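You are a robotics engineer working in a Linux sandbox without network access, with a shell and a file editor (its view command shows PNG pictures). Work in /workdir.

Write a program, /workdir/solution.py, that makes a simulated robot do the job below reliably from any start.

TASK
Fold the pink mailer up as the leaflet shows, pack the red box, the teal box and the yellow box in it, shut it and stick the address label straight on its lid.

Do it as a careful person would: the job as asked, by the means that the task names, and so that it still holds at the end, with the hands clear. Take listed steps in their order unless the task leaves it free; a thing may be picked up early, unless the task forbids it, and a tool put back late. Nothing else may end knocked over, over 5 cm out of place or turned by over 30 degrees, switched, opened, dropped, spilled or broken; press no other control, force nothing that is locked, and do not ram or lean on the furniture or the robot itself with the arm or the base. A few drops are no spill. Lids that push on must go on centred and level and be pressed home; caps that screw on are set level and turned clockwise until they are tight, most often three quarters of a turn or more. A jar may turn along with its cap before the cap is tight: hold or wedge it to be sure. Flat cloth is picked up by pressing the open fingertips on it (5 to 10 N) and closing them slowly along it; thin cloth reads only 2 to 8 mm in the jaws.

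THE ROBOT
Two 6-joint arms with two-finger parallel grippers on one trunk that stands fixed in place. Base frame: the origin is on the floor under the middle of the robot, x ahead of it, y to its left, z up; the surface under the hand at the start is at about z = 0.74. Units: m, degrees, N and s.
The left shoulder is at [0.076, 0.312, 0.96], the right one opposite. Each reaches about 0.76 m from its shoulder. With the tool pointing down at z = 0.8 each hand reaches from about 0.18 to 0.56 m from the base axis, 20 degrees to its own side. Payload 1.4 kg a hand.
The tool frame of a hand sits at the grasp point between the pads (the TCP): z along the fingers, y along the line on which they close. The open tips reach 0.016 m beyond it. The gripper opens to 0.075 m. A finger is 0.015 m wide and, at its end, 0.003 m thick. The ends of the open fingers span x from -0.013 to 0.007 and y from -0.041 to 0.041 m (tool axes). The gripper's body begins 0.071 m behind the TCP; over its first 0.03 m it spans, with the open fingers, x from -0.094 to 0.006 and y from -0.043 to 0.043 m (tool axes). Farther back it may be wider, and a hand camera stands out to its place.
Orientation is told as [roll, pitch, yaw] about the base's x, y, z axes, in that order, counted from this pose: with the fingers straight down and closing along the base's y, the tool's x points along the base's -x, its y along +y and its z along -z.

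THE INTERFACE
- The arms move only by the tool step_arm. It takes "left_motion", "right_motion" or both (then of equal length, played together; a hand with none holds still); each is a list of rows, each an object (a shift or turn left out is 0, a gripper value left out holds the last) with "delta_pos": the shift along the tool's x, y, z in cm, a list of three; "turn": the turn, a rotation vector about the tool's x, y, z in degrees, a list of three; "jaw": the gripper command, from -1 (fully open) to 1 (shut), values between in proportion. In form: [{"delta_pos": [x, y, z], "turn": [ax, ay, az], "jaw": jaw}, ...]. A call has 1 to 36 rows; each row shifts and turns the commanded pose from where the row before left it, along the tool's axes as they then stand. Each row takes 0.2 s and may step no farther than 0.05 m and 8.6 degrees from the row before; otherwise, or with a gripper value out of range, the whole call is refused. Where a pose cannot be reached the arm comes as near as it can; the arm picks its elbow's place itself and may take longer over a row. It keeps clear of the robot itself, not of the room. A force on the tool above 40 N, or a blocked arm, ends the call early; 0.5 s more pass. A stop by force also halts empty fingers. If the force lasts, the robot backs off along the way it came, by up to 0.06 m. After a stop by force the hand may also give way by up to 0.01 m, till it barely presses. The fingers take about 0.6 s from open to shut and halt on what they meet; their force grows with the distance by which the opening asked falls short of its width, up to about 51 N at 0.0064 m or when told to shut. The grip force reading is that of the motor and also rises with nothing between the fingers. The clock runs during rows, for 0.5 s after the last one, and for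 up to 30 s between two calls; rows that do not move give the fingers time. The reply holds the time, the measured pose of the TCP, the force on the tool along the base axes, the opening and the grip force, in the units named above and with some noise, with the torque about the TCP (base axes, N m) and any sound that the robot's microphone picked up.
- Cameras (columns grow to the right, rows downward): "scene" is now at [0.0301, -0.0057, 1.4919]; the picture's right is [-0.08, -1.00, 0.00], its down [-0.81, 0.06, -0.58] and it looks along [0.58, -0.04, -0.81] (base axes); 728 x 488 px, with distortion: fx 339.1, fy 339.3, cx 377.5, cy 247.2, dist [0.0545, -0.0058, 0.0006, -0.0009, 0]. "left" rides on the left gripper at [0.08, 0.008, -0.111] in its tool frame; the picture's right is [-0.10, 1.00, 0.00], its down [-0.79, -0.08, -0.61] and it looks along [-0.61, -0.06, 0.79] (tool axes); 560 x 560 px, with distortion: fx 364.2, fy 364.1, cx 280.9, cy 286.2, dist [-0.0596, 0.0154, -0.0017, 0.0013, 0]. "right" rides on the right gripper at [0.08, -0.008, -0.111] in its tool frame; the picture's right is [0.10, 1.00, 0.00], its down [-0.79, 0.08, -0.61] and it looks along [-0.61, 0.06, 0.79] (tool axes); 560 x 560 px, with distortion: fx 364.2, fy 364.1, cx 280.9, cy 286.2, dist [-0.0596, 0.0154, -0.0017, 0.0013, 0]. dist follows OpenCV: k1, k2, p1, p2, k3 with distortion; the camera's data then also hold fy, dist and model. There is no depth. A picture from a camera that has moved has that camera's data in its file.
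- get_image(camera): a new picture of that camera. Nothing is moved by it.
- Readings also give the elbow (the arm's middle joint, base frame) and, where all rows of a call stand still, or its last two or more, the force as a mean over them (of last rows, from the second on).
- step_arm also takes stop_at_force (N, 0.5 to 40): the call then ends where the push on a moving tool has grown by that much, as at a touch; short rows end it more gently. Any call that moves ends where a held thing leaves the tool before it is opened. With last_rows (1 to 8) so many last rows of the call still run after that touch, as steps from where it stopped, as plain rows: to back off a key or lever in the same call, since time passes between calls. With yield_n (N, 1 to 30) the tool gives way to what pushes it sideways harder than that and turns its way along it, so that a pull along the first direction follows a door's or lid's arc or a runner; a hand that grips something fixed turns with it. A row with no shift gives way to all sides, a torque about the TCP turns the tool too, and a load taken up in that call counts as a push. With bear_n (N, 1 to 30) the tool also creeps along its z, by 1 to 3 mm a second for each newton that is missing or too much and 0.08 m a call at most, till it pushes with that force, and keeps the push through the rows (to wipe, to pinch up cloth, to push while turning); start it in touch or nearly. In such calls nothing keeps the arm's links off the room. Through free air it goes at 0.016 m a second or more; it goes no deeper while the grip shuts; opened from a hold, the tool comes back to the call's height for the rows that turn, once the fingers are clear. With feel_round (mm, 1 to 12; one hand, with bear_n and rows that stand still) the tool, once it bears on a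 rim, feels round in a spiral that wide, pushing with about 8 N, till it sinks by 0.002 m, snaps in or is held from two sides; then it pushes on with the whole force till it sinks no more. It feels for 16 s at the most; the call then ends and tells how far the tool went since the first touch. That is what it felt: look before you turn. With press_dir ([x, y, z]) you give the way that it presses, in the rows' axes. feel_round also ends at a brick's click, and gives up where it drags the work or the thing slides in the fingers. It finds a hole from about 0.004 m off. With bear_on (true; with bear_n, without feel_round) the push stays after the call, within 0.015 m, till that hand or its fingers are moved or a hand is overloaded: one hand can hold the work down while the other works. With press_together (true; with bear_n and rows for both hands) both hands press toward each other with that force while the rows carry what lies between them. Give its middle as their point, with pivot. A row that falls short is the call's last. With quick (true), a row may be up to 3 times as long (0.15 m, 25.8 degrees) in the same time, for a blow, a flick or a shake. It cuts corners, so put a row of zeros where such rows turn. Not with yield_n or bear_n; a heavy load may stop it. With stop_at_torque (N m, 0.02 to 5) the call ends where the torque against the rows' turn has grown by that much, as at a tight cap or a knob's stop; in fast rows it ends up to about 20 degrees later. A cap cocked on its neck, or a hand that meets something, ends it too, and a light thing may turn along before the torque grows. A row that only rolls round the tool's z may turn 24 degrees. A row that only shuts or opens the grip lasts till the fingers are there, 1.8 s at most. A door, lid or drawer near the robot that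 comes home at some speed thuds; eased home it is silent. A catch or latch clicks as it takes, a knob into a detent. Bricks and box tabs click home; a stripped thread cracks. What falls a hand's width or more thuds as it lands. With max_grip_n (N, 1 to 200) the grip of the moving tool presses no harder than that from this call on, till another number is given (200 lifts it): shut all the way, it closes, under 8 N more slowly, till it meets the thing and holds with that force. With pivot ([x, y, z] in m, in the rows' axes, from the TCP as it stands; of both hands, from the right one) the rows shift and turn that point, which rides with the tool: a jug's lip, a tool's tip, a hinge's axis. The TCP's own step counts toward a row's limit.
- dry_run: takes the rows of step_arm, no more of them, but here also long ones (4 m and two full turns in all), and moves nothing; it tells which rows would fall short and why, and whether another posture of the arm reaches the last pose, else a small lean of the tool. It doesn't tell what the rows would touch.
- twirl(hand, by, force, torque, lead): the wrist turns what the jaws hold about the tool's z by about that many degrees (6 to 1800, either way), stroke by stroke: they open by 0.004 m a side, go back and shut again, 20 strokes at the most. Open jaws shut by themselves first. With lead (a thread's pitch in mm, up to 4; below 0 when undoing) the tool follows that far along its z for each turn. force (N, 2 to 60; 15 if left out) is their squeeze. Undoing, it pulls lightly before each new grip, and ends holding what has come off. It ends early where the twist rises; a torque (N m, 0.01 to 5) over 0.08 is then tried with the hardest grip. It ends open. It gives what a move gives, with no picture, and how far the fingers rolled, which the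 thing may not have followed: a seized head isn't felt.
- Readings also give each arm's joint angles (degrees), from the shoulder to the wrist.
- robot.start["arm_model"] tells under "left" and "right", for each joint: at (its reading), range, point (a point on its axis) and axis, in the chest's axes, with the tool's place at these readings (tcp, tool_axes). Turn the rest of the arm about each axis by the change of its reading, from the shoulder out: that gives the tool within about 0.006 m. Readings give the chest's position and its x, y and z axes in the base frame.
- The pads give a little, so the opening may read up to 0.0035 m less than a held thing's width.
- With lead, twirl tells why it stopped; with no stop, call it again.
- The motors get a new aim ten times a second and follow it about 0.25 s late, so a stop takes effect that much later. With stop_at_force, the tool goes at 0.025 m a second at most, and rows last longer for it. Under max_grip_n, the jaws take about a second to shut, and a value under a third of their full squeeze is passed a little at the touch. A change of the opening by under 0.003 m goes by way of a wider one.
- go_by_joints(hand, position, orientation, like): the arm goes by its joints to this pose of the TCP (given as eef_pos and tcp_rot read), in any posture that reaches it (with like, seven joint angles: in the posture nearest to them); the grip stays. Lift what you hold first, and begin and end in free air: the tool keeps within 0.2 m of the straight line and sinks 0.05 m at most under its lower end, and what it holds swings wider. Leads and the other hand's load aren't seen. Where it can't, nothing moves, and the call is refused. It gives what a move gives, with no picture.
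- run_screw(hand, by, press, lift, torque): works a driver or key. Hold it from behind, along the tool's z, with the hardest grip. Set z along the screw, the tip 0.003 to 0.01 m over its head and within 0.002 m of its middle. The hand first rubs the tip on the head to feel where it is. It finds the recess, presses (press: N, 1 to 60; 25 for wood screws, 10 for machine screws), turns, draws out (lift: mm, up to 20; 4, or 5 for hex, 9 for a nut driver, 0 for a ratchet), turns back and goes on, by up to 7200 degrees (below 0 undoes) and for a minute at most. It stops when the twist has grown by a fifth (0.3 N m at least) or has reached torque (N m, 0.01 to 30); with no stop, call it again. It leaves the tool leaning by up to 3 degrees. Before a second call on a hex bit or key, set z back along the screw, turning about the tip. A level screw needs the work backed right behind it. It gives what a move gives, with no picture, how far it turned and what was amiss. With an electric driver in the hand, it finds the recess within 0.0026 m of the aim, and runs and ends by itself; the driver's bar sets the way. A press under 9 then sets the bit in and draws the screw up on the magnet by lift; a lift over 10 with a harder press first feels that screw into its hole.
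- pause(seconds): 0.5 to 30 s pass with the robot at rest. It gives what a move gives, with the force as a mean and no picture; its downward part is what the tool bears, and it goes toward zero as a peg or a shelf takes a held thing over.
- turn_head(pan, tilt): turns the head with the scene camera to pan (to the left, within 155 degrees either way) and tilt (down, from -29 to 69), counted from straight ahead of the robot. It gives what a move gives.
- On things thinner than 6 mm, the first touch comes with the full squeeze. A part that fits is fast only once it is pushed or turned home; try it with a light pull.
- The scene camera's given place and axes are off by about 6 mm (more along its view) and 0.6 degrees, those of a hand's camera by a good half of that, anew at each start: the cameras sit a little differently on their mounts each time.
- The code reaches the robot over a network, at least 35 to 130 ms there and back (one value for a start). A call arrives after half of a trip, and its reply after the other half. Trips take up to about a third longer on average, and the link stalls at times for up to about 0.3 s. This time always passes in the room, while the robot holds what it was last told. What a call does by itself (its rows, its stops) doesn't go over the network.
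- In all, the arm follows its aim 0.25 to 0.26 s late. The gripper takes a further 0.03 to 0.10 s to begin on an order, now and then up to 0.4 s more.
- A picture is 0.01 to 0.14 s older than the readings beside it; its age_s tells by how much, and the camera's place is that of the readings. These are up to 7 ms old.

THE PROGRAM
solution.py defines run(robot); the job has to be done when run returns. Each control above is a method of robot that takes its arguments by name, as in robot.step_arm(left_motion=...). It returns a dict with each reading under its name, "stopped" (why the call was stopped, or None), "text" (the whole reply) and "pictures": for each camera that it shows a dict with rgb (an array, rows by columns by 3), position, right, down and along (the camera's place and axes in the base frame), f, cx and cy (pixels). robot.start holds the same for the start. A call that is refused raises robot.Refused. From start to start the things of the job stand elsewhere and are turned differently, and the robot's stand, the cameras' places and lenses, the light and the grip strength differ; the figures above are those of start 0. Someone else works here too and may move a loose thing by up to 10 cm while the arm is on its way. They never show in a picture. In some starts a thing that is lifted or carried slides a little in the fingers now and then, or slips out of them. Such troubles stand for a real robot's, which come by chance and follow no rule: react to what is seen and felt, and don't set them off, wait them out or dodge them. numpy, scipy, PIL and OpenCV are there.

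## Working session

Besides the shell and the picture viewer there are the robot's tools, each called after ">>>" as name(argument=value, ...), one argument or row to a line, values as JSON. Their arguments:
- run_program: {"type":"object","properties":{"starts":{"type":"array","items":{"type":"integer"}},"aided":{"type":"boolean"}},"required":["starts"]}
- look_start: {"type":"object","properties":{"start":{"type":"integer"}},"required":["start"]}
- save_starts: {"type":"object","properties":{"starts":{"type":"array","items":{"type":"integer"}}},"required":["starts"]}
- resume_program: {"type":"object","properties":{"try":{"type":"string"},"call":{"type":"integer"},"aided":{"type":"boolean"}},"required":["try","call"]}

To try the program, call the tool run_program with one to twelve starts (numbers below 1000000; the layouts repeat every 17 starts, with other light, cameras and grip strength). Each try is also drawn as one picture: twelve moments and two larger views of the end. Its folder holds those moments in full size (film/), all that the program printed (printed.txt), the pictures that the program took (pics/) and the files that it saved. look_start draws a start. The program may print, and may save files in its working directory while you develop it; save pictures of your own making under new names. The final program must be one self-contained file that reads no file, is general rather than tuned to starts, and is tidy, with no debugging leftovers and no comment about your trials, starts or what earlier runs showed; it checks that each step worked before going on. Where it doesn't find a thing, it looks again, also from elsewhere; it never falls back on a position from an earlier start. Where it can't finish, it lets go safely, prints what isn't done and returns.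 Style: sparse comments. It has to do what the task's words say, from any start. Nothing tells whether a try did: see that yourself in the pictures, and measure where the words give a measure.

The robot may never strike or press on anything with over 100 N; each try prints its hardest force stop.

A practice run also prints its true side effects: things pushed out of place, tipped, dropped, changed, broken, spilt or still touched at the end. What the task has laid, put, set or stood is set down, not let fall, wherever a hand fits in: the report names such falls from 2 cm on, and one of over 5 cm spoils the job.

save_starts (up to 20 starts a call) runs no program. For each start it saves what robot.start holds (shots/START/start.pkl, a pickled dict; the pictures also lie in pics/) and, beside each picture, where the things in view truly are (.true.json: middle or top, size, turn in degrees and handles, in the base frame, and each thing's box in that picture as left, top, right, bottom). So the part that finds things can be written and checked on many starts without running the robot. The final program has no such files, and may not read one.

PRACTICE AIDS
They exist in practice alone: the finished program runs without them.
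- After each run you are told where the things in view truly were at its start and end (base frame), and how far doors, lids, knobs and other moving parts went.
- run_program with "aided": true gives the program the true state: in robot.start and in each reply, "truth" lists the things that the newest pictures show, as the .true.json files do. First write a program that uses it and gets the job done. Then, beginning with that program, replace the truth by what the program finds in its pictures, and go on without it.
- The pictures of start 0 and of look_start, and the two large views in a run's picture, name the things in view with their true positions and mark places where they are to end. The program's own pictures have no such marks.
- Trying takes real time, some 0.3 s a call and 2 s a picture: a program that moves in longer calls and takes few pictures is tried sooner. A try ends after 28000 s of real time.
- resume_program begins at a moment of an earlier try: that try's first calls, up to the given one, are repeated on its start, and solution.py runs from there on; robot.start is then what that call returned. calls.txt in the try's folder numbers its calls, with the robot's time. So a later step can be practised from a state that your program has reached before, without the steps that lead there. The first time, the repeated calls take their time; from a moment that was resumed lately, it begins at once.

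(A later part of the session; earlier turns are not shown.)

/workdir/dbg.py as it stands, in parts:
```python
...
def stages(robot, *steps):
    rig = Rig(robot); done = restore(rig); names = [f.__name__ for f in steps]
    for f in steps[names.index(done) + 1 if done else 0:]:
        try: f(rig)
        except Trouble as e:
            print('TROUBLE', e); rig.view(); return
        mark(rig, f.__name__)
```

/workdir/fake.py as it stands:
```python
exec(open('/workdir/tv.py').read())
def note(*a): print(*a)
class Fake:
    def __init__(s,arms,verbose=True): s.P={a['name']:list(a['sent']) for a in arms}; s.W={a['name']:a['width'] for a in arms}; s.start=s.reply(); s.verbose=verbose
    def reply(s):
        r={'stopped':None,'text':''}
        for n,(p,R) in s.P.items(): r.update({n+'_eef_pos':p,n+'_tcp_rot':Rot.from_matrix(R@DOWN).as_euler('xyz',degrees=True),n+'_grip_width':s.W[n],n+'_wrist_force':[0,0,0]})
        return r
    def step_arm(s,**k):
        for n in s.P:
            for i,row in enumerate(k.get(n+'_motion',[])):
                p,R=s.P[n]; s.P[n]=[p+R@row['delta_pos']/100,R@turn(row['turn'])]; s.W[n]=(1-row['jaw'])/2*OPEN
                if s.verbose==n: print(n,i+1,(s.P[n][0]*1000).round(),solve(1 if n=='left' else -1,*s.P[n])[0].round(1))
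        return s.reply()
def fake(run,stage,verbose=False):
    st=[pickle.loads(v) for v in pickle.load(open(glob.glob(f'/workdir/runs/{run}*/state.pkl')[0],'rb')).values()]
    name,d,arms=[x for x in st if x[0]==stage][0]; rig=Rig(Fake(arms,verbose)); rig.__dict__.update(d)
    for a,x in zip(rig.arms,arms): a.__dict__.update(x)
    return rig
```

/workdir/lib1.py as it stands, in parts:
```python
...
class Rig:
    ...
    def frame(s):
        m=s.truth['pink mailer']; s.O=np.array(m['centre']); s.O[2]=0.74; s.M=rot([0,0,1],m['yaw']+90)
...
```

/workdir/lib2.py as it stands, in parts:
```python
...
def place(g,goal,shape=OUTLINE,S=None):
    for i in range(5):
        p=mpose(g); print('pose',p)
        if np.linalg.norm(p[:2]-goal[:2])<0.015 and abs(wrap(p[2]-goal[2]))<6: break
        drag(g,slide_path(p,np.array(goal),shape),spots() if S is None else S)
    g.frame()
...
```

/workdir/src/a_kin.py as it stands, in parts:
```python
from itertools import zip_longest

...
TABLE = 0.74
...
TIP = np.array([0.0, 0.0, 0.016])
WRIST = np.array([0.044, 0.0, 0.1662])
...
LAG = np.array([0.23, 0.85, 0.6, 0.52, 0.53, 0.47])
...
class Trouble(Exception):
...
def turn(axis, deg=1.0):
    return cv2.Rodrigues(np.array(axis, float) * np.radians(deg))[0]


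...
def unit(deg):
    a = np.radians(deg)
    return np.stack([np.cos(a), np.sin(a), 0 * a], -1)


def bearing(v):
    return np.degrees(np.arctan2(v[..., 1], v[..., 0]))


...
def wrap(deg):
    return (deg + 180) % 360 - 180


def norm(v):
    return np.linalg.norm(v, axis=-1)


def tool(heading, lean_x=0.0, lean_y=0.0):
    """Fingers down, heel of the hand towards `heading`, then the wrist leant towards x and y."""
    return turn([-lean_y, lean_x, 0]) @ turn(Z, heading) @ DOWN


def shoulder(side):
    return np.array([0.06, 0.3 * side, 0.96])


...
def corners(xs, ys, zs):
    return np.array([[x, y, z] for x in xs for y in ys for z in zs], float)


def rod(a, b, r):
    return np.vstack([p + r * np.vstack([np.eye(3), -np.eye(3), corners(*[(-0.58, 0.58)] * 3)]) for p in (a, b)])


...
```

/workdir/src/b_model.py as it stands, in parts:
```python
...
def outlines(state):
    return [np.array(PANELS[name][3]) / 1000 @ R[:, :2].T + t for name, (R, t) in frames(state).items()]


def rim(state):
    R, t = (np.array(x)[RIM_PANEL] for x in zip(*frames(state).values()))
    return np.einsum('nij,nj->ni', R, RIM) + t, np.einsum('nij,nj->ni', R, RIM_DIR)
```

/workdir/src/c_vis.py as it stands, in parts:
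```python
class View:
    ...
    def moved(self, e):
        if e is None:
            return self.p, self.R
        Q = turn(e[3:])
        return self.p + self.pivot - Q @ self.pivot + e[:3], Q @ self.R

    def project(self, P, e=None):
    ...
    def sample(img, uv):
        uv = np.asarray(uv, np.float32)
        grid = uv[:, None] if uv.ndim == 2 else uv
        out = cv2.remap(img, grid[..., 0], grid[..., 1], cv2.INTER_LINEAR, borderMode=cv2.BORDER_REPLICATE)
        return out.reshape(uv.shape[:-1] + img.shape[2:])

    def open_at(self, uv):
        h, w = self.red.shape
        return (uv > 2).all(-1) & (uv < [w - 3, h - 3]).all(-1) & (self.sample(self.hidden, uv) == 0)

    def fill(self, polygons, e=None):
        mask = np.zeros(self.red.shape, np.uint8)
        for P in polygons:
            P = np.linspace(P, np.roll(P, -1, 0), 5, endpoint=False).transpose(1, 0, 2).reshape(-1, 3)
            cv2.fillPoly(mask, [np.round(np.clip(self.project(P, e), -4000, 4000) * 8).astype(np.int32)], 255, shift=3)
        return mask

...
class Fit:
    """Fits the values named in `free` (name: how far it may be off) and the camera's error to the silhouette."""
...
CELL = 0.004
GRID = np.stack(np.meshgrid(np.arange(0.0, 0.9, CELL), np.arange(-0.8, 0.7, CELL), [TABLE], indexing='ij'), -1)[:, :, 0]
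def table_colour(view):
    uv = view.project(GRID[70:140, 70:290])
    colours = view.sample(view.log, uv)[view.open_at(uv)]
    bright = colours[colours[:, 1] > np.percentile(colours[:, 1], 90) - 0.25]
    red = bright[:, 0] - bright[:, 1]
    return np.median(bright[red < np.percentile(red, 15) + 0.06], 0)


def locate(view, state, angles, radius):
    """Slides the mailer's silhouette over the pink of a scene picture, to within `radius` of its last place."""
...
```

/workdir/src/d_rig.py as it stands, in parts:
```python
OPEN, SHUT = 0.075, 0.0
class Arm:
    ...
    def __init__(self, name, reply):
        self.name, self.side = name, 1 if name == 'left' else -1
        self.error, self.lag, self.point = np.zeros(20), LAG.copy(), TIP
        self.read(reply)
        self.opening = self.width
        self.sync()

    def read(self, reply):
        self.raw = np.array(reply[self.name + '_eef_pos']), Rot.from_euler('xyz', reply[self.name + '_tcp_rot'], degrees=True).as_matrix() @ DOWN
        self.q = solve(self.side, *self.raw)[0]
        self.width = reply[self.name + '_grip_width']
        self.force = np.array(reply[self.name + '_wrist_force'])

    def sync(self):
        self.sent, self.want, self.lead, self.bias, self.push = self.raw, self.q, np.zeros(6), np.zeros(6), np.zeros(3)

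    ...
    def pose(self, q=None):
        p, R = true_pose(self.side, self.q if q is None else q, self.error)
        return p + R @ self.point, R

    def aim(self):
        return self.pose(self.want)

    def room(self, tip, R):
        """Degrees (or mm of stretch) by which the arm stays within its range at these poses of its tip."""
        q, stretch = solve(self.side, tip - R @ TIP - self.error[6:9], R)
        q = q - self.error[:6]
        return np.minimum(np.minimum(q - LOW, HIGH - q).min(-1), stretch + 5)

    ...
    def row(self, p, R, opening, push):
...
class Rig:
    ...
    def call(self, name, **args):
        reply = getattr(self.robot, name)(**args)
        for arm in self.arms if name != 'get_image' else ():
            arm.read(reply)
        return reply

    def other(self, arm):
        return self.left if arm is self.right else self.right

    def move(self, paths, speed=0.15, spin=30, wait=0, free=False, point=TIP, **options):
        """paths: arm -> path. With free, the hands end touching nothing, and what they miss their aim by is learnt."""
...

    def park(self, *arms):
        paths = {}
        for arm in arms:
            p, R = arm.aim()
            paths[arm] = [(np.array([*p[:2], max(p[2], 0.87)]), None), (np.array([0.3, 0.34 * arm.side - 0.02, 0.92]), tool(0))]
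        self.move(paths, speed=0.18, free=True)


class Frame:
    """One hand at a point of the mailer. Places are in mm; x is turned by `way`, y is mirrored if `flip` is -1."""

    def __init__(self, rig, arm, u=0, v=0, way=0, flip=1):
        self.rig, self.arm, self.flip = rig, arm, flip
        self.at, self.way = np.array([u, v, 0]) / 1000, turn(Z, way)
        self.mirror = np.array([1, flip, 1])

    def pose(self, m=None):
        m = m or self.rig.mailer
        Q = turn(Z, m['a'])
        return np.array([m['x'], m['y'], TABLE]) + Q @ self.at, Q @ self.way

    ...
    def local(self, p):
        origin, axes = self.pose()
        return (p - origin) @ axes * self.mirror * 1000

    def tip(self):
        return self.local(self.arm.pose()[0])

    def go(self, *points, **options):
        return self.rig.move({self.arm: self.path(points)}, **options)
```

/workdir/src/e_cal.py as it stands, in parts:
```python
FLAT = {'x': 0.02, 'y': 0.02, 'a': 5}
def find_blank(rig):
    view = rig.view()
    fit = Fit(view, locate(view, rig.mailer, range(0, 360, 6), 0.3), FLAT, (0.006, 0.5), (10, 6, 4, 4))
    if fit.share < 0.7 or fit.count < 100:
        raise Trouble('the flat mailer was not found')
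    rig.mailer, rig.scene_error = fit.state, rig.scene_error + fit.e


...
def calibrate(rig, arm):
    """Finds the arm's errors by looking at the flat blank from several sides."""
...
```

View /workdir/tmp/a.png

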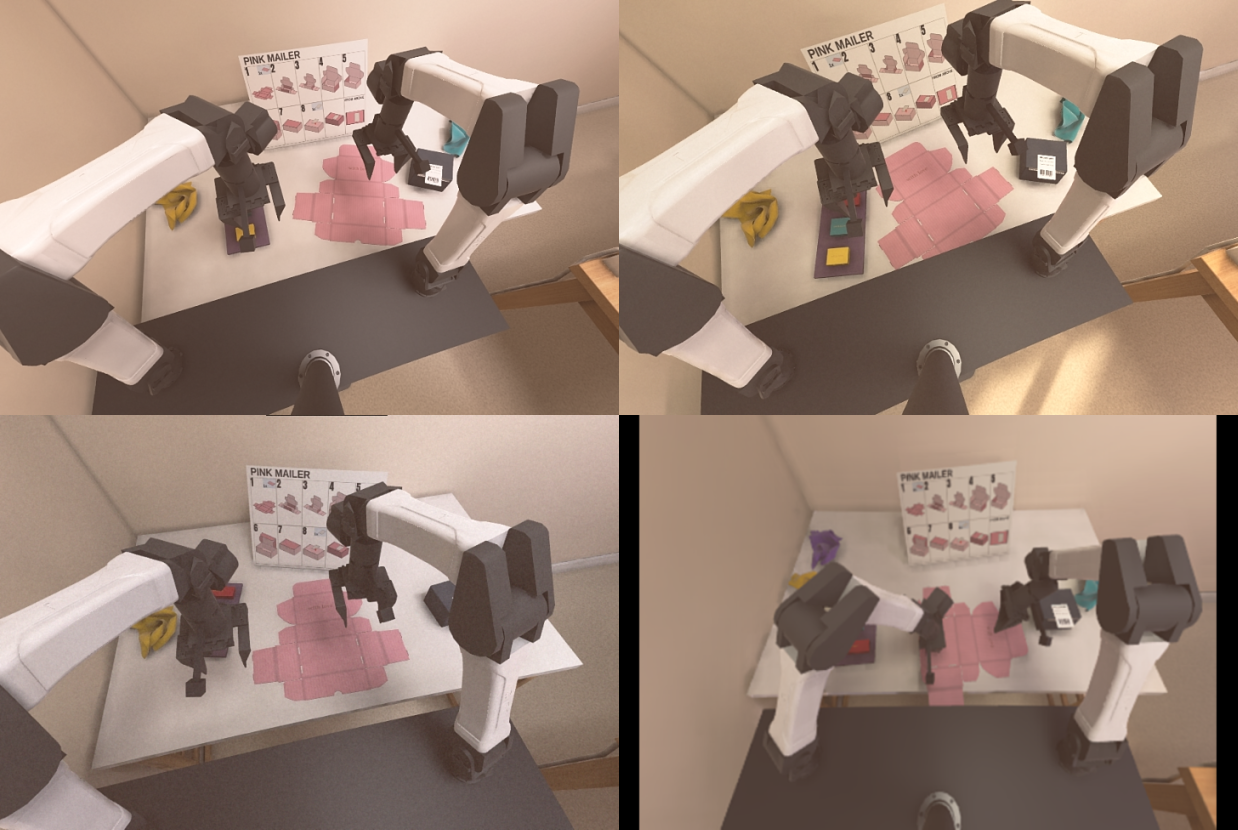

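```bash
cd /workdir && cat > src/f_plan.py <<'E'


class Table:
    """What stands round the mailer: the table's near edge, and the distance to low, middling and tall things."""

    def __init__(self, near, things):
        self.near = near
        things = [*things, (0.125, GRID[..., 0] < 0.17)]
        self.maps = [(height, cv2.distanceTransform((~mask).astype(np.uint8), cv2.DIST_L2, 5) * CELL) for height, mask in things]

    def clearance(self, P):
        i, j = (np.clip((P[..., k] - GRID[0, 0, k]) / CELL + 0.5, 0, GRID.shape[k] - 1).astype(int) for k in (0, 1))
        return np.min([np.maximum(away[i, j], P[..., 2] - TABLE - height) for height, away in self.maps], 0)


def survey(view, state):
    uv = view.project(GRID)
    mailer = cv2.dilate(view.fill(outlines(state)), np.ones((11, 11), np.uint8))
    seen = view.open_at(uv) & (view.sample(mailer, uv) == 0)
    colour = view.sample(view.log, uv) - table_colour(view)
    lines = view.sample(cv2.morphologyEx(view.log[..., 1], cv2.MORPH_BLACKHAT, np.ones((5, 5), np.uint8)), uv) > 0.13
    tint, dark = np.ptp(colour, axis=-1) > 0.33, colour.max(-1) < -0.75
    x = GRID[..., 0]
    strip = (x[:, 0] > 0.15) & (x[:, 0] < 0.33), abs(GRID[0, :, 1] + 0.1) < 0.3
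    step = np.where(seen[2:] & seen[:-2], colour[2:, :, 1] - colour[:-2, :, 1], 0)[strip[0][1:-1]][:, strip[1]]
    edges = np.flatnonzero((step > 0.15).mean(1) > 0.2)
    near = x[strip[0], 0][edges.max()] if len(edges) else 0.19
    count, blob, sizes, _ = cv2.connectedComponentsWithStats((seen & (x > near + 0.02) & (lines | tint | dark)).astype(np.uint8))
    things = {0.035: [], 0.08: [], 0.3: []}
    for k in range(1, count):
        part = blob == k
        if sizes[k, 4] >= 12:
            things[0.035 if tint[part].mean() > 0.45 else 0.08 if dark[part].mean() > 0.3 else 0.3].append(k)
    return Table(near, [(height, np.isin(blob, ks)) for height, ks in things.items()])


HOME = {'x': 0, 'y': 0, 'a': 0}
PLACES = corners(np.arange(0.29, 0.48, 0.015), np.arange(-0.32, 0.13, 0.02), np.arange(-120, 121, 10))
HULL = np.vstack([corners((-0.094, -0.045, 0.007), (-0.045, 0, 0.045), (-0.06, -0.1)), corners((-0.028, 0.007), (-0.01, 0.01), (-0.01,)),
                  rod([0.087, 0, -0.12], [-0.044, 0, -0.17], 0.025)[np.r_[0:6, 14:20]]]) - TIP


def place_of(state):
    return np.array([state['x'], state['y'], state['a']])


def spread(P, places):
    """Points of the mailer's frame at each of the places (x, y, a)."""
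    Q = Rot.from_euler('z', places[:, 2:], degrees=True).as_matrix()
    return P @ Q.transpose(0, 2, 1) + (places * [1, 1, 0])[:, None], Q


def standing(rig, places):
    """The mm to spare round the mailer at these places."""
    P = spread(rim({**rig.mailer, **HOME})[0][::3], places)[0]
    base = spread(corners((-0.056, 0.056), (-0.09, 0.09), (0,)), places)[0]
    return np.minimum(rig.table.clearance(P).min(1), base[..., 0].min(1) - rig.table.near + 0.01) * 1000


class Way:
    """A path for one hand, whose margin to the arm's limits and to things nearby can be weighed."""

    def __init__(self, frame, points):
        self.frame, self.points, self.arm = frame, points, frame.arm
        self.tips, self.axes = [], []
        for p, R, *_ in frame.path(points, HOME):
            self.tips.append(p)
            self.axes.append(self.axes[-1] if R is None else R)
        self.tips, self.axes = np.array(self.tips), np.array(self.axes)
        self.wrists = self.tips - self.axes @ (WRIST + TIP)

    def margin(self, places):
        table = self.frame.rig.table
        tips, Q = spread(self.tips, places)
        hull = spread((HULL @ self.axes.transpose(0, 2, 1) + self.tips[:, None]).reshape(-1, 3), places)[0]
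        ledge = np.where(tips[..., 2] < TABLE + 0.003, tips[..., 0] - table.near - 0.02, 1).min(1)
        free = np.min([table.clearance(hull).min(1), table.clearance(tips).min(1) - 0.02, ledge], 0)
        return np.minimum(self.arm.room(tips, Q[:, None] @ self.axes).min(1), free * 700)


def margins(job, places):
    """job: ways for the working hand, then (if any) for the holding hand. Gives the margin of each pair at each place."""
    work = np.array([way.margin(places) for way in job[0]]).T[:, :, None]
    if len(job) == 1:
        return work
    score = np.minimum(work, np.array([way.margin(places) for way in job[1]]).T[:, None])
    left = unit(90 - places[:, 2])
    for (i, a), (j, b) in product(enumerate(job[0]), enumerate(job[1])):
        apart = (a.wrists[:, None] - b.wrists).reshape(-1, 3)
        crossed = (left @ apart.T * a.arm.side).min(1) + 0.05
        score[:, i, j] = np.minimum(score[:, i, j], np.minimum(norm(apart).min() - 0.14, crossed) * 500) if a.arm is not b.arm else -99
    return score


def slide(rig, goal, count=24):
    """Places from here to the goal, the middle of the mailer's bounds moving along the clearest of some arcs."""
    start, t = place_of(rig.mailer), np.linspace(0, 1, count + 1)[:, None]
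    a = start[2] + wrap(goal[2] - start[2]) * t
    turned = spread(rim({**rig.mailer, **HOME})[0], np.c_[0 * t, 0 * t, a])[0]
    middle = (turned.max(1) + turned.min(1))[:, :2] / 2
    line = (start[:2] + middle[0]) * (1 - t) + (goal[:2] + middle[-1]) * t - middle
    arcs = [np.c_[line + 4 * t * (1 - t) * bow, a] for bow in sorted(product((-0.03, 0, 0.03), repeat=2), key=norm)]
    spare = [np.minimum(standing(rig, path)[2:], 12).min() for path in arcs]
    return arcs[np.argmax(spare)], max(spare)


def best_place(rig, jobs):
    """A place that suits the first job and, as far as may be, those after it."""
    places = PLACES[standing(rig, PLACES) > 8]
    now = margins(jobs[0], places).max((1, 2)) if len(places) else np.zeros(0)
    places, score = places[now > now.max(initial=0) - 8], np.minimum(now, 14)[now > now.max(initial=0) - 8]
    if not len(places):
        raise Trouble('there is no room to work on the mailer')
    for job in jobs[1:]:
        score = score + 0.4 * np.clip(margins(job, places).max((1, 2)), 0, 12)
    off = places - place_of(rig.mailer)
    score = score + 0.1 * np.minimum(standing(rig, places), 25) - 20 * norm(off[:, :2]) - abs(wrap(off[:, 2])) / 25
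    ranked = np.argsort(-score)[:12]
    return places[max(ranked, key=lambda k: score[k] + min(slide(rig, places[k])[1], 6))]
E
cat > src/g_move.py <<'E'


FREE = (0, 0, 0)


def look(rig, arm=None, **free):
    """Updates the mailer's place and the creases named in `free`; tells whether the picture agreed."""
    view = rig.view(arm)
    camera = (0.001, 0.2) if arm else (0.0005, 0.05)
    fit = Fit(view, rig.mailer, {**FLAT, **free}, camera, (24, 16, 10, 6, 4) if arm else (10, 6, 4, 4))
    if not arm and fit.share < 0.75:
        fit = Fit(view, locate(view, rig.mailer, rig.mailer['a'] + np.arange(-60, 61, 5), 0.2), {**FLAT, **free}, camera, (10, 6, 4, 4))
    note('   look', rig.nview, np.array([(fit.state.get(k, 0) - rig.mailer.get(k, 0)) * (1000 if k in 'xy' else 1) for k in fit.keys]), fit.count, fit.share)
    if fit.share < 0.6 or fit.count < 25:
        return False
    rig.mailer = fit.state
    if not arm:
        rig.table = survey(view, rig.mailer)
    return True


def overlook(rig, **free):
    rig.park(*rig.arms)
    if not look(rig, **free) and not look(rig, **free):
        raise Trouble('the mailer is out of sight or out of shape')


def reaching(arm, tip):
    """A hand that leans towards its shoulder as far as it must to get there."""
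    out = tip - shoulder(arm.side)
    lean = -unit(bearing(out)) * np.interp(norm(out[:2]), [0.3, 0.42, 0.5, 0.58, 0.65], [0, 8, 18, 33, 48])
    return tool(np.clip(bearing(out), -25, 25), *lean[:2])


SPOTS = np.array([(u, v, 0) for u in (-25, 25) for v in (-185, -122, -60, 0, 60, 122, 185)]
                 + [(u, v, 0) for u in (-86, 87, 145, 200, 254) for v in (-50, 0, 50)]) / 1000


def drag(rig, path):
    """Slides the flat blank under two fingertips, as far along the path as one hold reaches."""
    P = spread(SPOTS + TABLE * Z, path)[0]
    R = [np.array([[reaching(arm, p) for p in row] for row in P]) for arm in rig.arms]
    far = [norm((P - shoulder(arm.side))[..., :2]) for arm in rig.arms]
    firm = (P[..., 0] > max(0.26, rig.table.near + 0.03)) & (rig.table.clearance(P + 0.06 * Z) > 0.024)
    ok = [(arm.room(P, axes) > 6) & firm & (r < 0.56) for arm, axes, r in zip(rig.arms, R, far)]
    wrists = [P - axes @ (WRIST + TIP) for axes in R]
    apart, span = wrists[0][:, :, None] - wrists[1][:, None], norm(SPOTS[:, None] - SPOTS)
    good = np.cumprod(ok[0][:, :, None] & ok[1][:, None] & (norm(apart) > 0.18) & (apart[..., 1] > 0.1) & (span > 0.135), axis=0)
    strain = (good * (np.maximum(far[0] - 0.44, 0)[:, :, None] + np.maximum(far[1] - 0.44, 0)[:, None])).max(0)
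    pair = np.unravel_index(np.argmax(good.sum(0) * np.minimum(span, 0.36) - 5 * strain), span.shape)
    n = good[:, pair[0], pair[1]].sum()
    note('drag', SPOTS[pair[0]] * 1000, SPOTS[pair[1]] * 1000, n)
    if n < 2:
        raise Trouble('the hands cannot slide the blank')
    tracks = {arm: (P[:n, i], axes[:n, i]) for arm, axes, i in zip(rig.arms, R, pair)}
    rig.move({arm: [(p[0] + 0.08 * Z, axes[0], SHUT), (p[0] + 0.012 * Z,)] for arm, (p, axes) in tracks.items()}, free=True)
    rig.move({arm: [(p[0],), (None, None, None, -5 * Z)] for arm, (p, axes) in tracks.items()}, speed=0.05)
    every = int(np.clip(0.025 / max(norm(np.diff(p, axis=0)).max() for p, axes in tracks.values()), 1, n - 1))
    paths = {}
    for arm, (p, axes) in tracks.items():
        way = np.gradient(p, axis=0)
        push = 3 * way / (norm(way)[:, None] + 1e-6) - 5 * Z
        paths[arm] = [(None, None, None, push[0])] + [(p[k], axes[k], None, push[k]) for k in (*range(every, n - 1, every), n - 1)]
    rig.move(paths, speed=0.2, tag='dragged')
    rig.move({arm: [(None, None, None, -2 * Z), (arm.pose()[0] + 0.07 * Z, None, None, 0 * Z)] for arm in rig.arms})
    rig.mailer.update(zip('xya', path[n - 1]))


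def carry(rig, path):
    """Grips the standing front wall and leads the mailer along the path, as far as one grip reaches."""
    ways = [Way(Frame(rig, arm, -60, v, 0, flip), [(0, 0, 100, (90, 0, lean), 0.05), (0, 0, 32)])
            for arm in rig.arms for flip in (1, -1) for v in (-45, 45) for lean in (-25, 0, 15, 30)]
    spare = np.minimum.accumulate(np.array([way.margin(path) for way in ways]), axis=1)
    counts = (spare > 4).sum(1)
    k = np.argmax([n + min(row[n - 1], 15) / 20 - abs(way.points[0][3][2]) / 200 for n, row, way in zip(counts, spare, ways)])
    m, (above, low), n = ways[k].frame, ways[k].points, counts[k]
    note('carry', m.arm.name, m.at * 1000, m.flip, above, n)
    if n < 3:
        raise Trouble('no hand can take the mailer by its front wall')
    m.go(above, free=True)
    if not look(rig, m.arm):
        return
    m.go((0, 0, 70), low, speed=0.08, free=True)
    m.go((*low, None, SHUT), wait=2)
    if m.arm.width > 0.0002 or True:
        path = path + np.linspace(place_of(rig.mailer) - path[0], 0, len(path))
        poses = [m.path([(0, 0, 34, above[3])], dict(zip('xya', place)))[0] for place in path[:n]]
        every = int(np.clip(min(0.025 / (norm(poses[1][0] - poses[0][0]) + 1e-6), 6 / (abs(path[1, 2] - path[0, 2]) + 1e-6)), 1, n - 1))
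        rig.move({m.arm: poses[every:-1:every] + poses[-1:]}, tag='carried')
        rig.mailer.update(zip('xya', path[n - 1]))
    m.go((*low, None, 0.04), low, low, (0, 0, 100))


def arrange(rig, *jobs):
    """Brings the mailer to where the first job can be done, and gives the best ways of doing it."""
    goal = None
    for attempt in range(7):
        here = place_of(rig.mailer)
        score = margins(jobs[0], here[None])[0]
        there = goal is not None and norm(goal[:2] - here[:2]) < 0.012 and abs(wrap(goal[2] - here[2])) < 4
        if score.max() > (9 if attempt < 3 else 4) or there and score.max() > 0:
            best = np.unravel_index(np.argmax(np.minimum(score, 15) + score / 100), score.shape)
            note('   ways', best, score.max())
            return [ways[k] for ways, k in zip(jobs[0], best)]
        goal = best_place(rig, jobs)
        note('goal', goal * [1000, 1000, 1], score.max(), margins(jobs[0], goal[None]).max(), slide(rig, goal)[1])
        rig.park(*rig.arms)
        (carry if rig.mailer.get('front', 0) > 60 else drag)(rig, slide(rig, goal)[0])
        overlook(rig)
    raise Trouble('the mailer could not be brought within reach')
E
git mv 2>/dev/null; rm src/g_fold.py; cat > src/h_fold.py <<'E'


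def arc(radius, deg):
    return np.array([radius * np.cos(np.radians(deg)), 0, radius * np.sin(np.radians(deg))])


def ways(rig, creases, points, arms=None):
    return [Way(Frame(rig, arm, *crease, flip), points) for crease in creases for arm in arms or rig.arms for flip in (1, -1)]


def holds(rig, spots, hands):
    return [Way(Frame(rig, arm), [(*spot, 0, hand)]) for arm in rig.arms for spot in spots for hand in hands]


def press(way, force):
    x, y, _, hand = way.points[0]
    way.frame.go((x, y, 100, hand, SHUT), (x, y, 12), free=True)
    way.frame.go((x, y, 0), (x, y, 0, None, None, (0, 0, -force)), speed=0.05, tag='press')


def release(way):
    x, y = way.points[0][:2]
    way.frame.go((x, y, 0, None, None, FREE), (x, y, 100), free=True)


def insist(m, point, push, done, most):
    """Pushes harder and harder at a point until done(tip) holds."""
    for force in np.arange(2, most + 1, 1.5):
        m.go((*point, None, None, tuple(np.multiply(push, force))), tag='insist')
        if done(m.tip()):
            return True
    return False


EDGES = {'front': (61.5, [(-56, v, 180) for v in (-45, 45)]), 'flap': (56.2, [(227.3, v, 0) for v in (-35, 35)])}


def pinch_job(rig, name):
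    length, creases = EDGES[name]
    return [ways(rig, creases, [(length - 35, 0, 0, (90, 0, 0)), (length + 3, 0, 0), (length - 42, 0, 20, (90, -36, 0))])]


def pinch(m, name):
    """One fingertip bears on the card by the crease, the other grips the free edge and is rolled up with it."""
    rig, arm, length = m.rig, m.arm, EDGES[name][0]
    x = length - 34.5
    m.go((x, 0, 90, (90, 1.5, 0), OPEN), (x, 0, 40), free=True)
    if not look(rig, arm, **{name: 5}):
        return False
    m.go((x, 0, 20), (x, 0, 9), speed=0.05, free=True)
    m.go((x, 0, -1), (x, 0, -1, None, None, (0, 0, -24)), speed=0.04)
    held = m.go((x, 0, -1, None, length / 1000 - 0.01), wait=3, max_grip_n=20, tag='squeeze')
    if held:
        inner = TIP + Y * m.flip * arm.width / 2
        m.go((m.tip()[0] - arm.width * 500, 0, 0, (90, -36, 0), None, (0, 0, -19)), spin=40, max_grip_n=12, point=inner, tag='rolled')
        held = arm.width > length / 1000 - 0.004
    x, _, z = m.local(arm.aim()[0] + arm.aim()[1] @ (TIP - arm.point))
    m.go((x, 0, z, None, None, FREE), (x + 10, 0, z + 12, None, OPEN), (x + 15, 0, 60, (90, -10, 0)), max_grip_n=200, free=True, tag='left it')
    if held:
        rig.mailer[name] = 15
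    return held


def raise_edge(rig, name, *later):
    for attempt in range(8):
        way, = arrange(rig, pinch_job(rig, name), *later)
        rig.park(rig.other(way.arm))
        if pinch(way.frame, name):
            return
        if attempt % 2:
            overlook(rig)
    raise Trouble(f'the {name} panel could not be raised')


def front_job(rig):
    sweep = [(76, 0, 5, (90, 18, 0)), (56, 0, 5), *[arc(60, a) - (5, 0, 12) for a in (30, 50)], *[arc(48, a) for a in (70, 95, 120, 140, 158)]]
    return [ways(rig, [(-56, v, 180) for v in (-40, 40)], sweep),
            holds(rig, [(32, v) for v in (-55, 55)], [(h, x, y) for h in (90, -90) for x, y in ((22, 0), (12, 20), (12, -20), (0, 30), (0, -30))])]


def front_wall(rig):
    raise_edge(rig, 'front', front_job(rig))
    work, hold = arrange(rig, front_job(rig))
    m, (start, *sweep) = work.frame, work.points
    m.go((76, 0, 60, start[3], SHUT), free=True)
    press(hold, 12)
    look(rig, m.arm, front=8)
    m.go(start, speed=0.08, free=True)
    for p in sweep:
        m.go(p, speed=0.08, tag='sweep')
    insist(m, sweep[-1], (-0.3, 0, -1), lambda p: bearing(p[::2] - [0, 2]) > 158, 14)
    m.go((-40, 0, 45, None, None, FREE), (10, 0, 78), (50, 0, 90), tag='back')
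    release(hold)
    rig.mailer['front'] = 83
    overlook(rig, front=10)


def lid_top(wall, slope):
    return (*arc(62, wall) + arc(84, slope), (90, 90 - slope, 0))


def back_job(rig):
    lift = [(243, 0, 4, (90, 10, 0)), (224, 0, 4), *[arc(r, a) - (2, 0, 12) for r, a in ((225, 15), (222, 30), (219, 45), (216, 58), (214, 68))], lid_top(52, 76)]
    over = [lid_top(*p) for p in ((70, 78), (88, 82), (108, 100), (125, 113), (143, 125), (160, 135))]
    creases = [(56, v, 0) for v in (-40, 0, 40)]
    return [ways(rig, creases, lift + over[:2]),
            holds(rig, [(-5, v) for v in (-55, 55)], [(h, x, y) for h in (90, -90) for x, y in ((-12, 0), (-10, 20), (-10, -20), (-8, 32), (-8, -32))])], over


def back_wall(rig):
    job, over = back_job(rig)
    raise_edge(rig, 'flap', job)
    work, hold = arrange(rig, job)
    m, (start, *lift) = work.frame, work.points[:-2]
    outer = TIP - Y * 0.022 * m.flip
    m.go((*start[:2], 60, start[3], 0.044), free=True, point=outer)
    press(hold, 12)
    look(rig, m.arm, flap=8)
    m.go(start, speed=0.08, free=True, point=outer)
    for p in lift:
        m.go(p, speed=0.08, point=outer, tag='up')
    rig.view(m.arm)
    m.go((*lift[-1], SHUT), wait=2, tag='grip')
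    for p in over[:2]:
        m.go(p, speed=0.08, tag='over')
    rig.view()
    release(hold)
    rig.park(hold.arm)
    note('over margin', Way(m, over).margin(place_of(rig.mailer)[None]))
    for p in over[2:]:
        m.go((*p, None, (-0.8, 0, -2.5)), speed=0.08, tag='over')
    rig.view()
    m.go(*over[-2:1:-1], (*lid_top(85, 80), None, FREE), tag='return')
    m.go((*lid_top(85, 80), 0.03), wait=2, tag='open')
    x, _, z = lid_top(85, 80)[:3]
    m.go((x + 16, 0, z + 95), tag='away')
    rig.mailer.update(back=83, lid=-7, flap=5)
    overlook(rig, back=10, lid=10, flap=10)
E
python3 - <<'E'
s=open('/workdir/src/a_kin.py').read()
s=s.replace("from itertools import zip_longest","from itertools import product, zip_longest")
open('/workdir/src/a_kin.py','w').write(s)
s=open('/workdir/src/d_rig.py').read()
s=s.replace("""        self.sent, self.want, self.lead, self.bias, self.push = self.raw, self.q, np.zeros(6), np.zeros(6), np.zeros(3)""","""        self.sent, self.want, self.lead, self.push = self.raw, self.q, np.zeros(6), np.zeros(3)""")
s=s.replace("self.error, self.lag, self.point = np.zeros(20), LAG.copy(), TIP","self.error, self.lag, self.bias, self.point = np.zeros(20), LAG.copy(), np.zeros(6), TIP")
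a=s.index("    def park("); b=s.index("class Frame")
s=s[:a]+'''    def park(self, *arms):
        paths = {}
        for arm in arms:
            arm.point = TIP
            p = arm.aim()[0]
            home = np.array([0.23, 0.33, 0.96] if arm is self.left else [0.2, -0.47, 0.96])
            if norm(p - home) > 0.02:
                paths[arm] = [(np.array([*p[:2], max(p[2], 0.85)]),), (home, tool(-25 if arm is self.right else 0))]
        if paths:
            self.move(paths, speed=0.2, spin=38, free=True)


'''+s[b:]
open('/workdir/src/d_rig.py','w').write(s)
s=open('/workdir/src/e_cal.py').read()
s=s.replace("""    rig.mailer, rig.scene_error = fit.state, rig.scene_error + fit.e
""","""    view.p, view.R = view.moved(fit.e)
    rig.mailer, rig.scene_error, rig.table = fit.state, rig.scene_error + fit.e, survey(view, fit.state)
""")
open('/workdir/src/e_cal.py','w').write(s)
E
cat > body.py <<'E'
def prepare(rig):
    rig.call('turn_head', pan=0, tilt=60); rig.park(*rig.arms); find_blank(rig)
    for arm in rig.arms: calibrate(rig, arm)

def run(robot): stages(robot, prepare, front_wall, back_wall)
E
cat > plan.py <<'E'
exec(open('/workdir/fake.py').read())
LEAF=[(.82,.28),(.72,.19),(.76,.23),(.74,.205),(.71,.19),(.79,.228),(.685,.19),(.68,.19),(.79,.28),(.67,.19),(.76,.225),(.755,.225),(.64,.19),(.69,.2),(.72,.2),(.74,.215),(.675,.19)]
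LAY="0: .481,-.059,-25|.509,.276,90|.445,-.393,-78; 1: .379,-.101,-36|.404,.207,90|.387,-.503,-103; 2: .495,.086,-100|.458,.32,80|.432,-.351,-75; 3: .494,-.256,114|.433,.105,110|.422,-.557,-69; 4: .356,-.003,14|.463,.267,87|.398,-.38,-82; 5: .427,-.176,-20|.439,.16,90|.467,-.48,-98; 6: .328,-.182,-9|.57,.146,90|.383,-.497,-77; 7: .344,-.25,-21|.444,.123,90|.365,-.507,-122; 8: .443,-.156,28|.492,.183,100|.518,-.495,-97; 9: .345,-.153,-16|.318,.267,160|.392,-.471,-122; 10: .449,.056,38|.425,.351,72|.462,-.295,-72; 11: .423,.003,-33|.447,.285,95|.436,-.399,-88; 12: .298,-.154,15|.358,.154,78|.309,-.462,-119; 13: .332,-.24,37|.385,.148,100|.384,-.503,-126; 14: .376,-.178,2|.347,.261,13|.404,-.51,-96; 15: .394,-.113,-2|.595,.209,76|.43,-.518,-83; 16: .419,-.205,102|.487,.187,90|.387,-.444,-104"
LAY=[[np.array(eval(p)) for p in l.split(':')[1].split('|')] for l in LAY.split(';')]
def layout(s):
    p,R=np.array([.23,.33,.976]),tool(0); rig=Rig(Fake([dict(name='left',sent=(p,R),width=0),dict(name='right',sent=(p*[1,-1,1],R),width=0)],False))
    m,b,f=LAY[s]; rig.mailer=dict(zip('xya',m))
    def box(c,a,h): q=(GRID[...,:2]-c)@turn(Z,a)[:2,:2]; return (abs(q)<h).all(-1)
    fc=f[:2]+unit(f[2]+90)[:2]*0.035; fm=np.any([box(fc+(fc-[.03,0])*k,f[2],[.06,.06]) for k in (0,.05,.11)],0)
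    rig.table=Table(LEAF[s][1],[(.035,box(b[:2],b[2],[.065,.135])),(.08,fm),(.3,GRID[...,0]>LEAF[s][0])]); return rig
def tryjobs(rig,*jobs):
    here=place_of(rig.mailer); sc=margins(jobs[0],here[None]).max()
    if sc>9: return f'stay{sc:3.0f}'
    g=best_place(rig,jobs); sp=slide(rig,g)[1]; rig.mailer.update(zip('xya',g)); return f'({sc:.0f})>{g[0]*1000:.0f},{g[1]*1000:.0f},{g[2]:.0f} m{margins(jobs[0],g[None]).max():.0f} s{sp:.0f}'
E
./mk; python3 - <<'E'
exec(open('/workdir/plan.py').read())
for s in range(17):
    t=time.time(); rig=layout(s); o=[tryjobs(rig,pinch_job(rig,'front'),front_job(rig)),tryjobs(rig,front_job(rig))]; rig.mailer['front']=83
    j,over=back_job(rig); o+=[tryjobs(rig,pinch_job(rig,'flap'),j),tryjobs(rig,j)]
    sc=margins(j,place_of(rig.mailer)[None])[0]; w=j[0][np.unravel_index(sc.argmax(),sc.shape)[0]]
    print(s,' | '.join(o),w.arm.name,Way(w.frame,over).margin(place_of(rig.mailer)[None]).round(),round(time.time()-t,1))
E
```

```text
01:51:14
0 (-8)>440,-100,120 m39 s12 | stay 15 | (2)>470,-200,110 m27 s12 | (-23)>455,-100,110 m18 s12 left [-264.] 1.5
1 stay 20 | stay 17 | (-10)>425,-60,-80 m39 s12 | stay 14 right [-58.] 0.4
2 stay 14 | (6)>410,0,-120 m31 s12 | stay 11 | (6)>455,40,-120 m20 s12 right [-239.] 1.3
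3 stay 32 | (-32)>470,-200,50 m26 s12 | (-60)>425,-80,-80 m45 s0 | stay 14 right [-42.] 0.7
4 stay 11 | (0)>410,-60,30 m27 s8 | (-50)>395,60,-70 m32 s8 | (8)>410,80,-90 m19 s12 right [-192.] 1.4
5 stay 14 | (-1)>440,-180,30 m33 s12 | (-119)>425,-20,-80 m39 s12 | stay 14 right [-92.] 0.8
6 (3)>410,-180,110 m51 s8 | stay 21 | (8)>440,-280,120 m38 s12 | (-85)>455,-60,-120 m17 s12 right [-175.] 1.2
7 stay 17 | (0)>380,-180,-50 m25 s12 | (8)>425,-80,-80 m39 s12 | stay 14 right [-42.] 0.6
8 (2)>440,-200,100 m45 s12 | stay 20 | (4)>440,-300,100 m39 s12 | (-80)>440,-180,-120 m21 s12 right [-119.] 1.5
9 stay 17 | (0)>395,-140,-50 m31 s12 | (-1)>425,-20,-80 m39 s12 | stay 14 right [-92.] 0.8
10 stay 18 | stay 33 | (-38)>410,-40,90 m21 s0 | stay 13 left [-158.] 0.4
11 stay 17 | stay 20 | (-38)>410,40,-70 m34 s12 | (7)>410,40,-90 m17 s12 right [-158.] 1.3
12 (-12)>410,-160,-70 m36 s4 | stay 26 | stay 22 | (8)>410,-60,-90 m16 s12 right [-100.] 0.6
13 stay 17 | (1)>395,-200,40 m31 s12 | (-53)>440,-80,-80 m39 s12 | stay 12 right [-51.] 0.9
14 stay 19 | (0)>395,-180,40 m31 s12 | (-51)>425,-60,-80 m44 s12 | stay 14 right [-58.] 0.9
15 stay 13 | (8)>410,-120,40 m33 s12 | (-43)>425,-60,-80 m45 s12 | stay 14 right [-58.] 1.2
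16 stay 34 | stay 12 | stay 29 | (-6)>425,0,-100 m21 s12 right [-152.] 0.5
```

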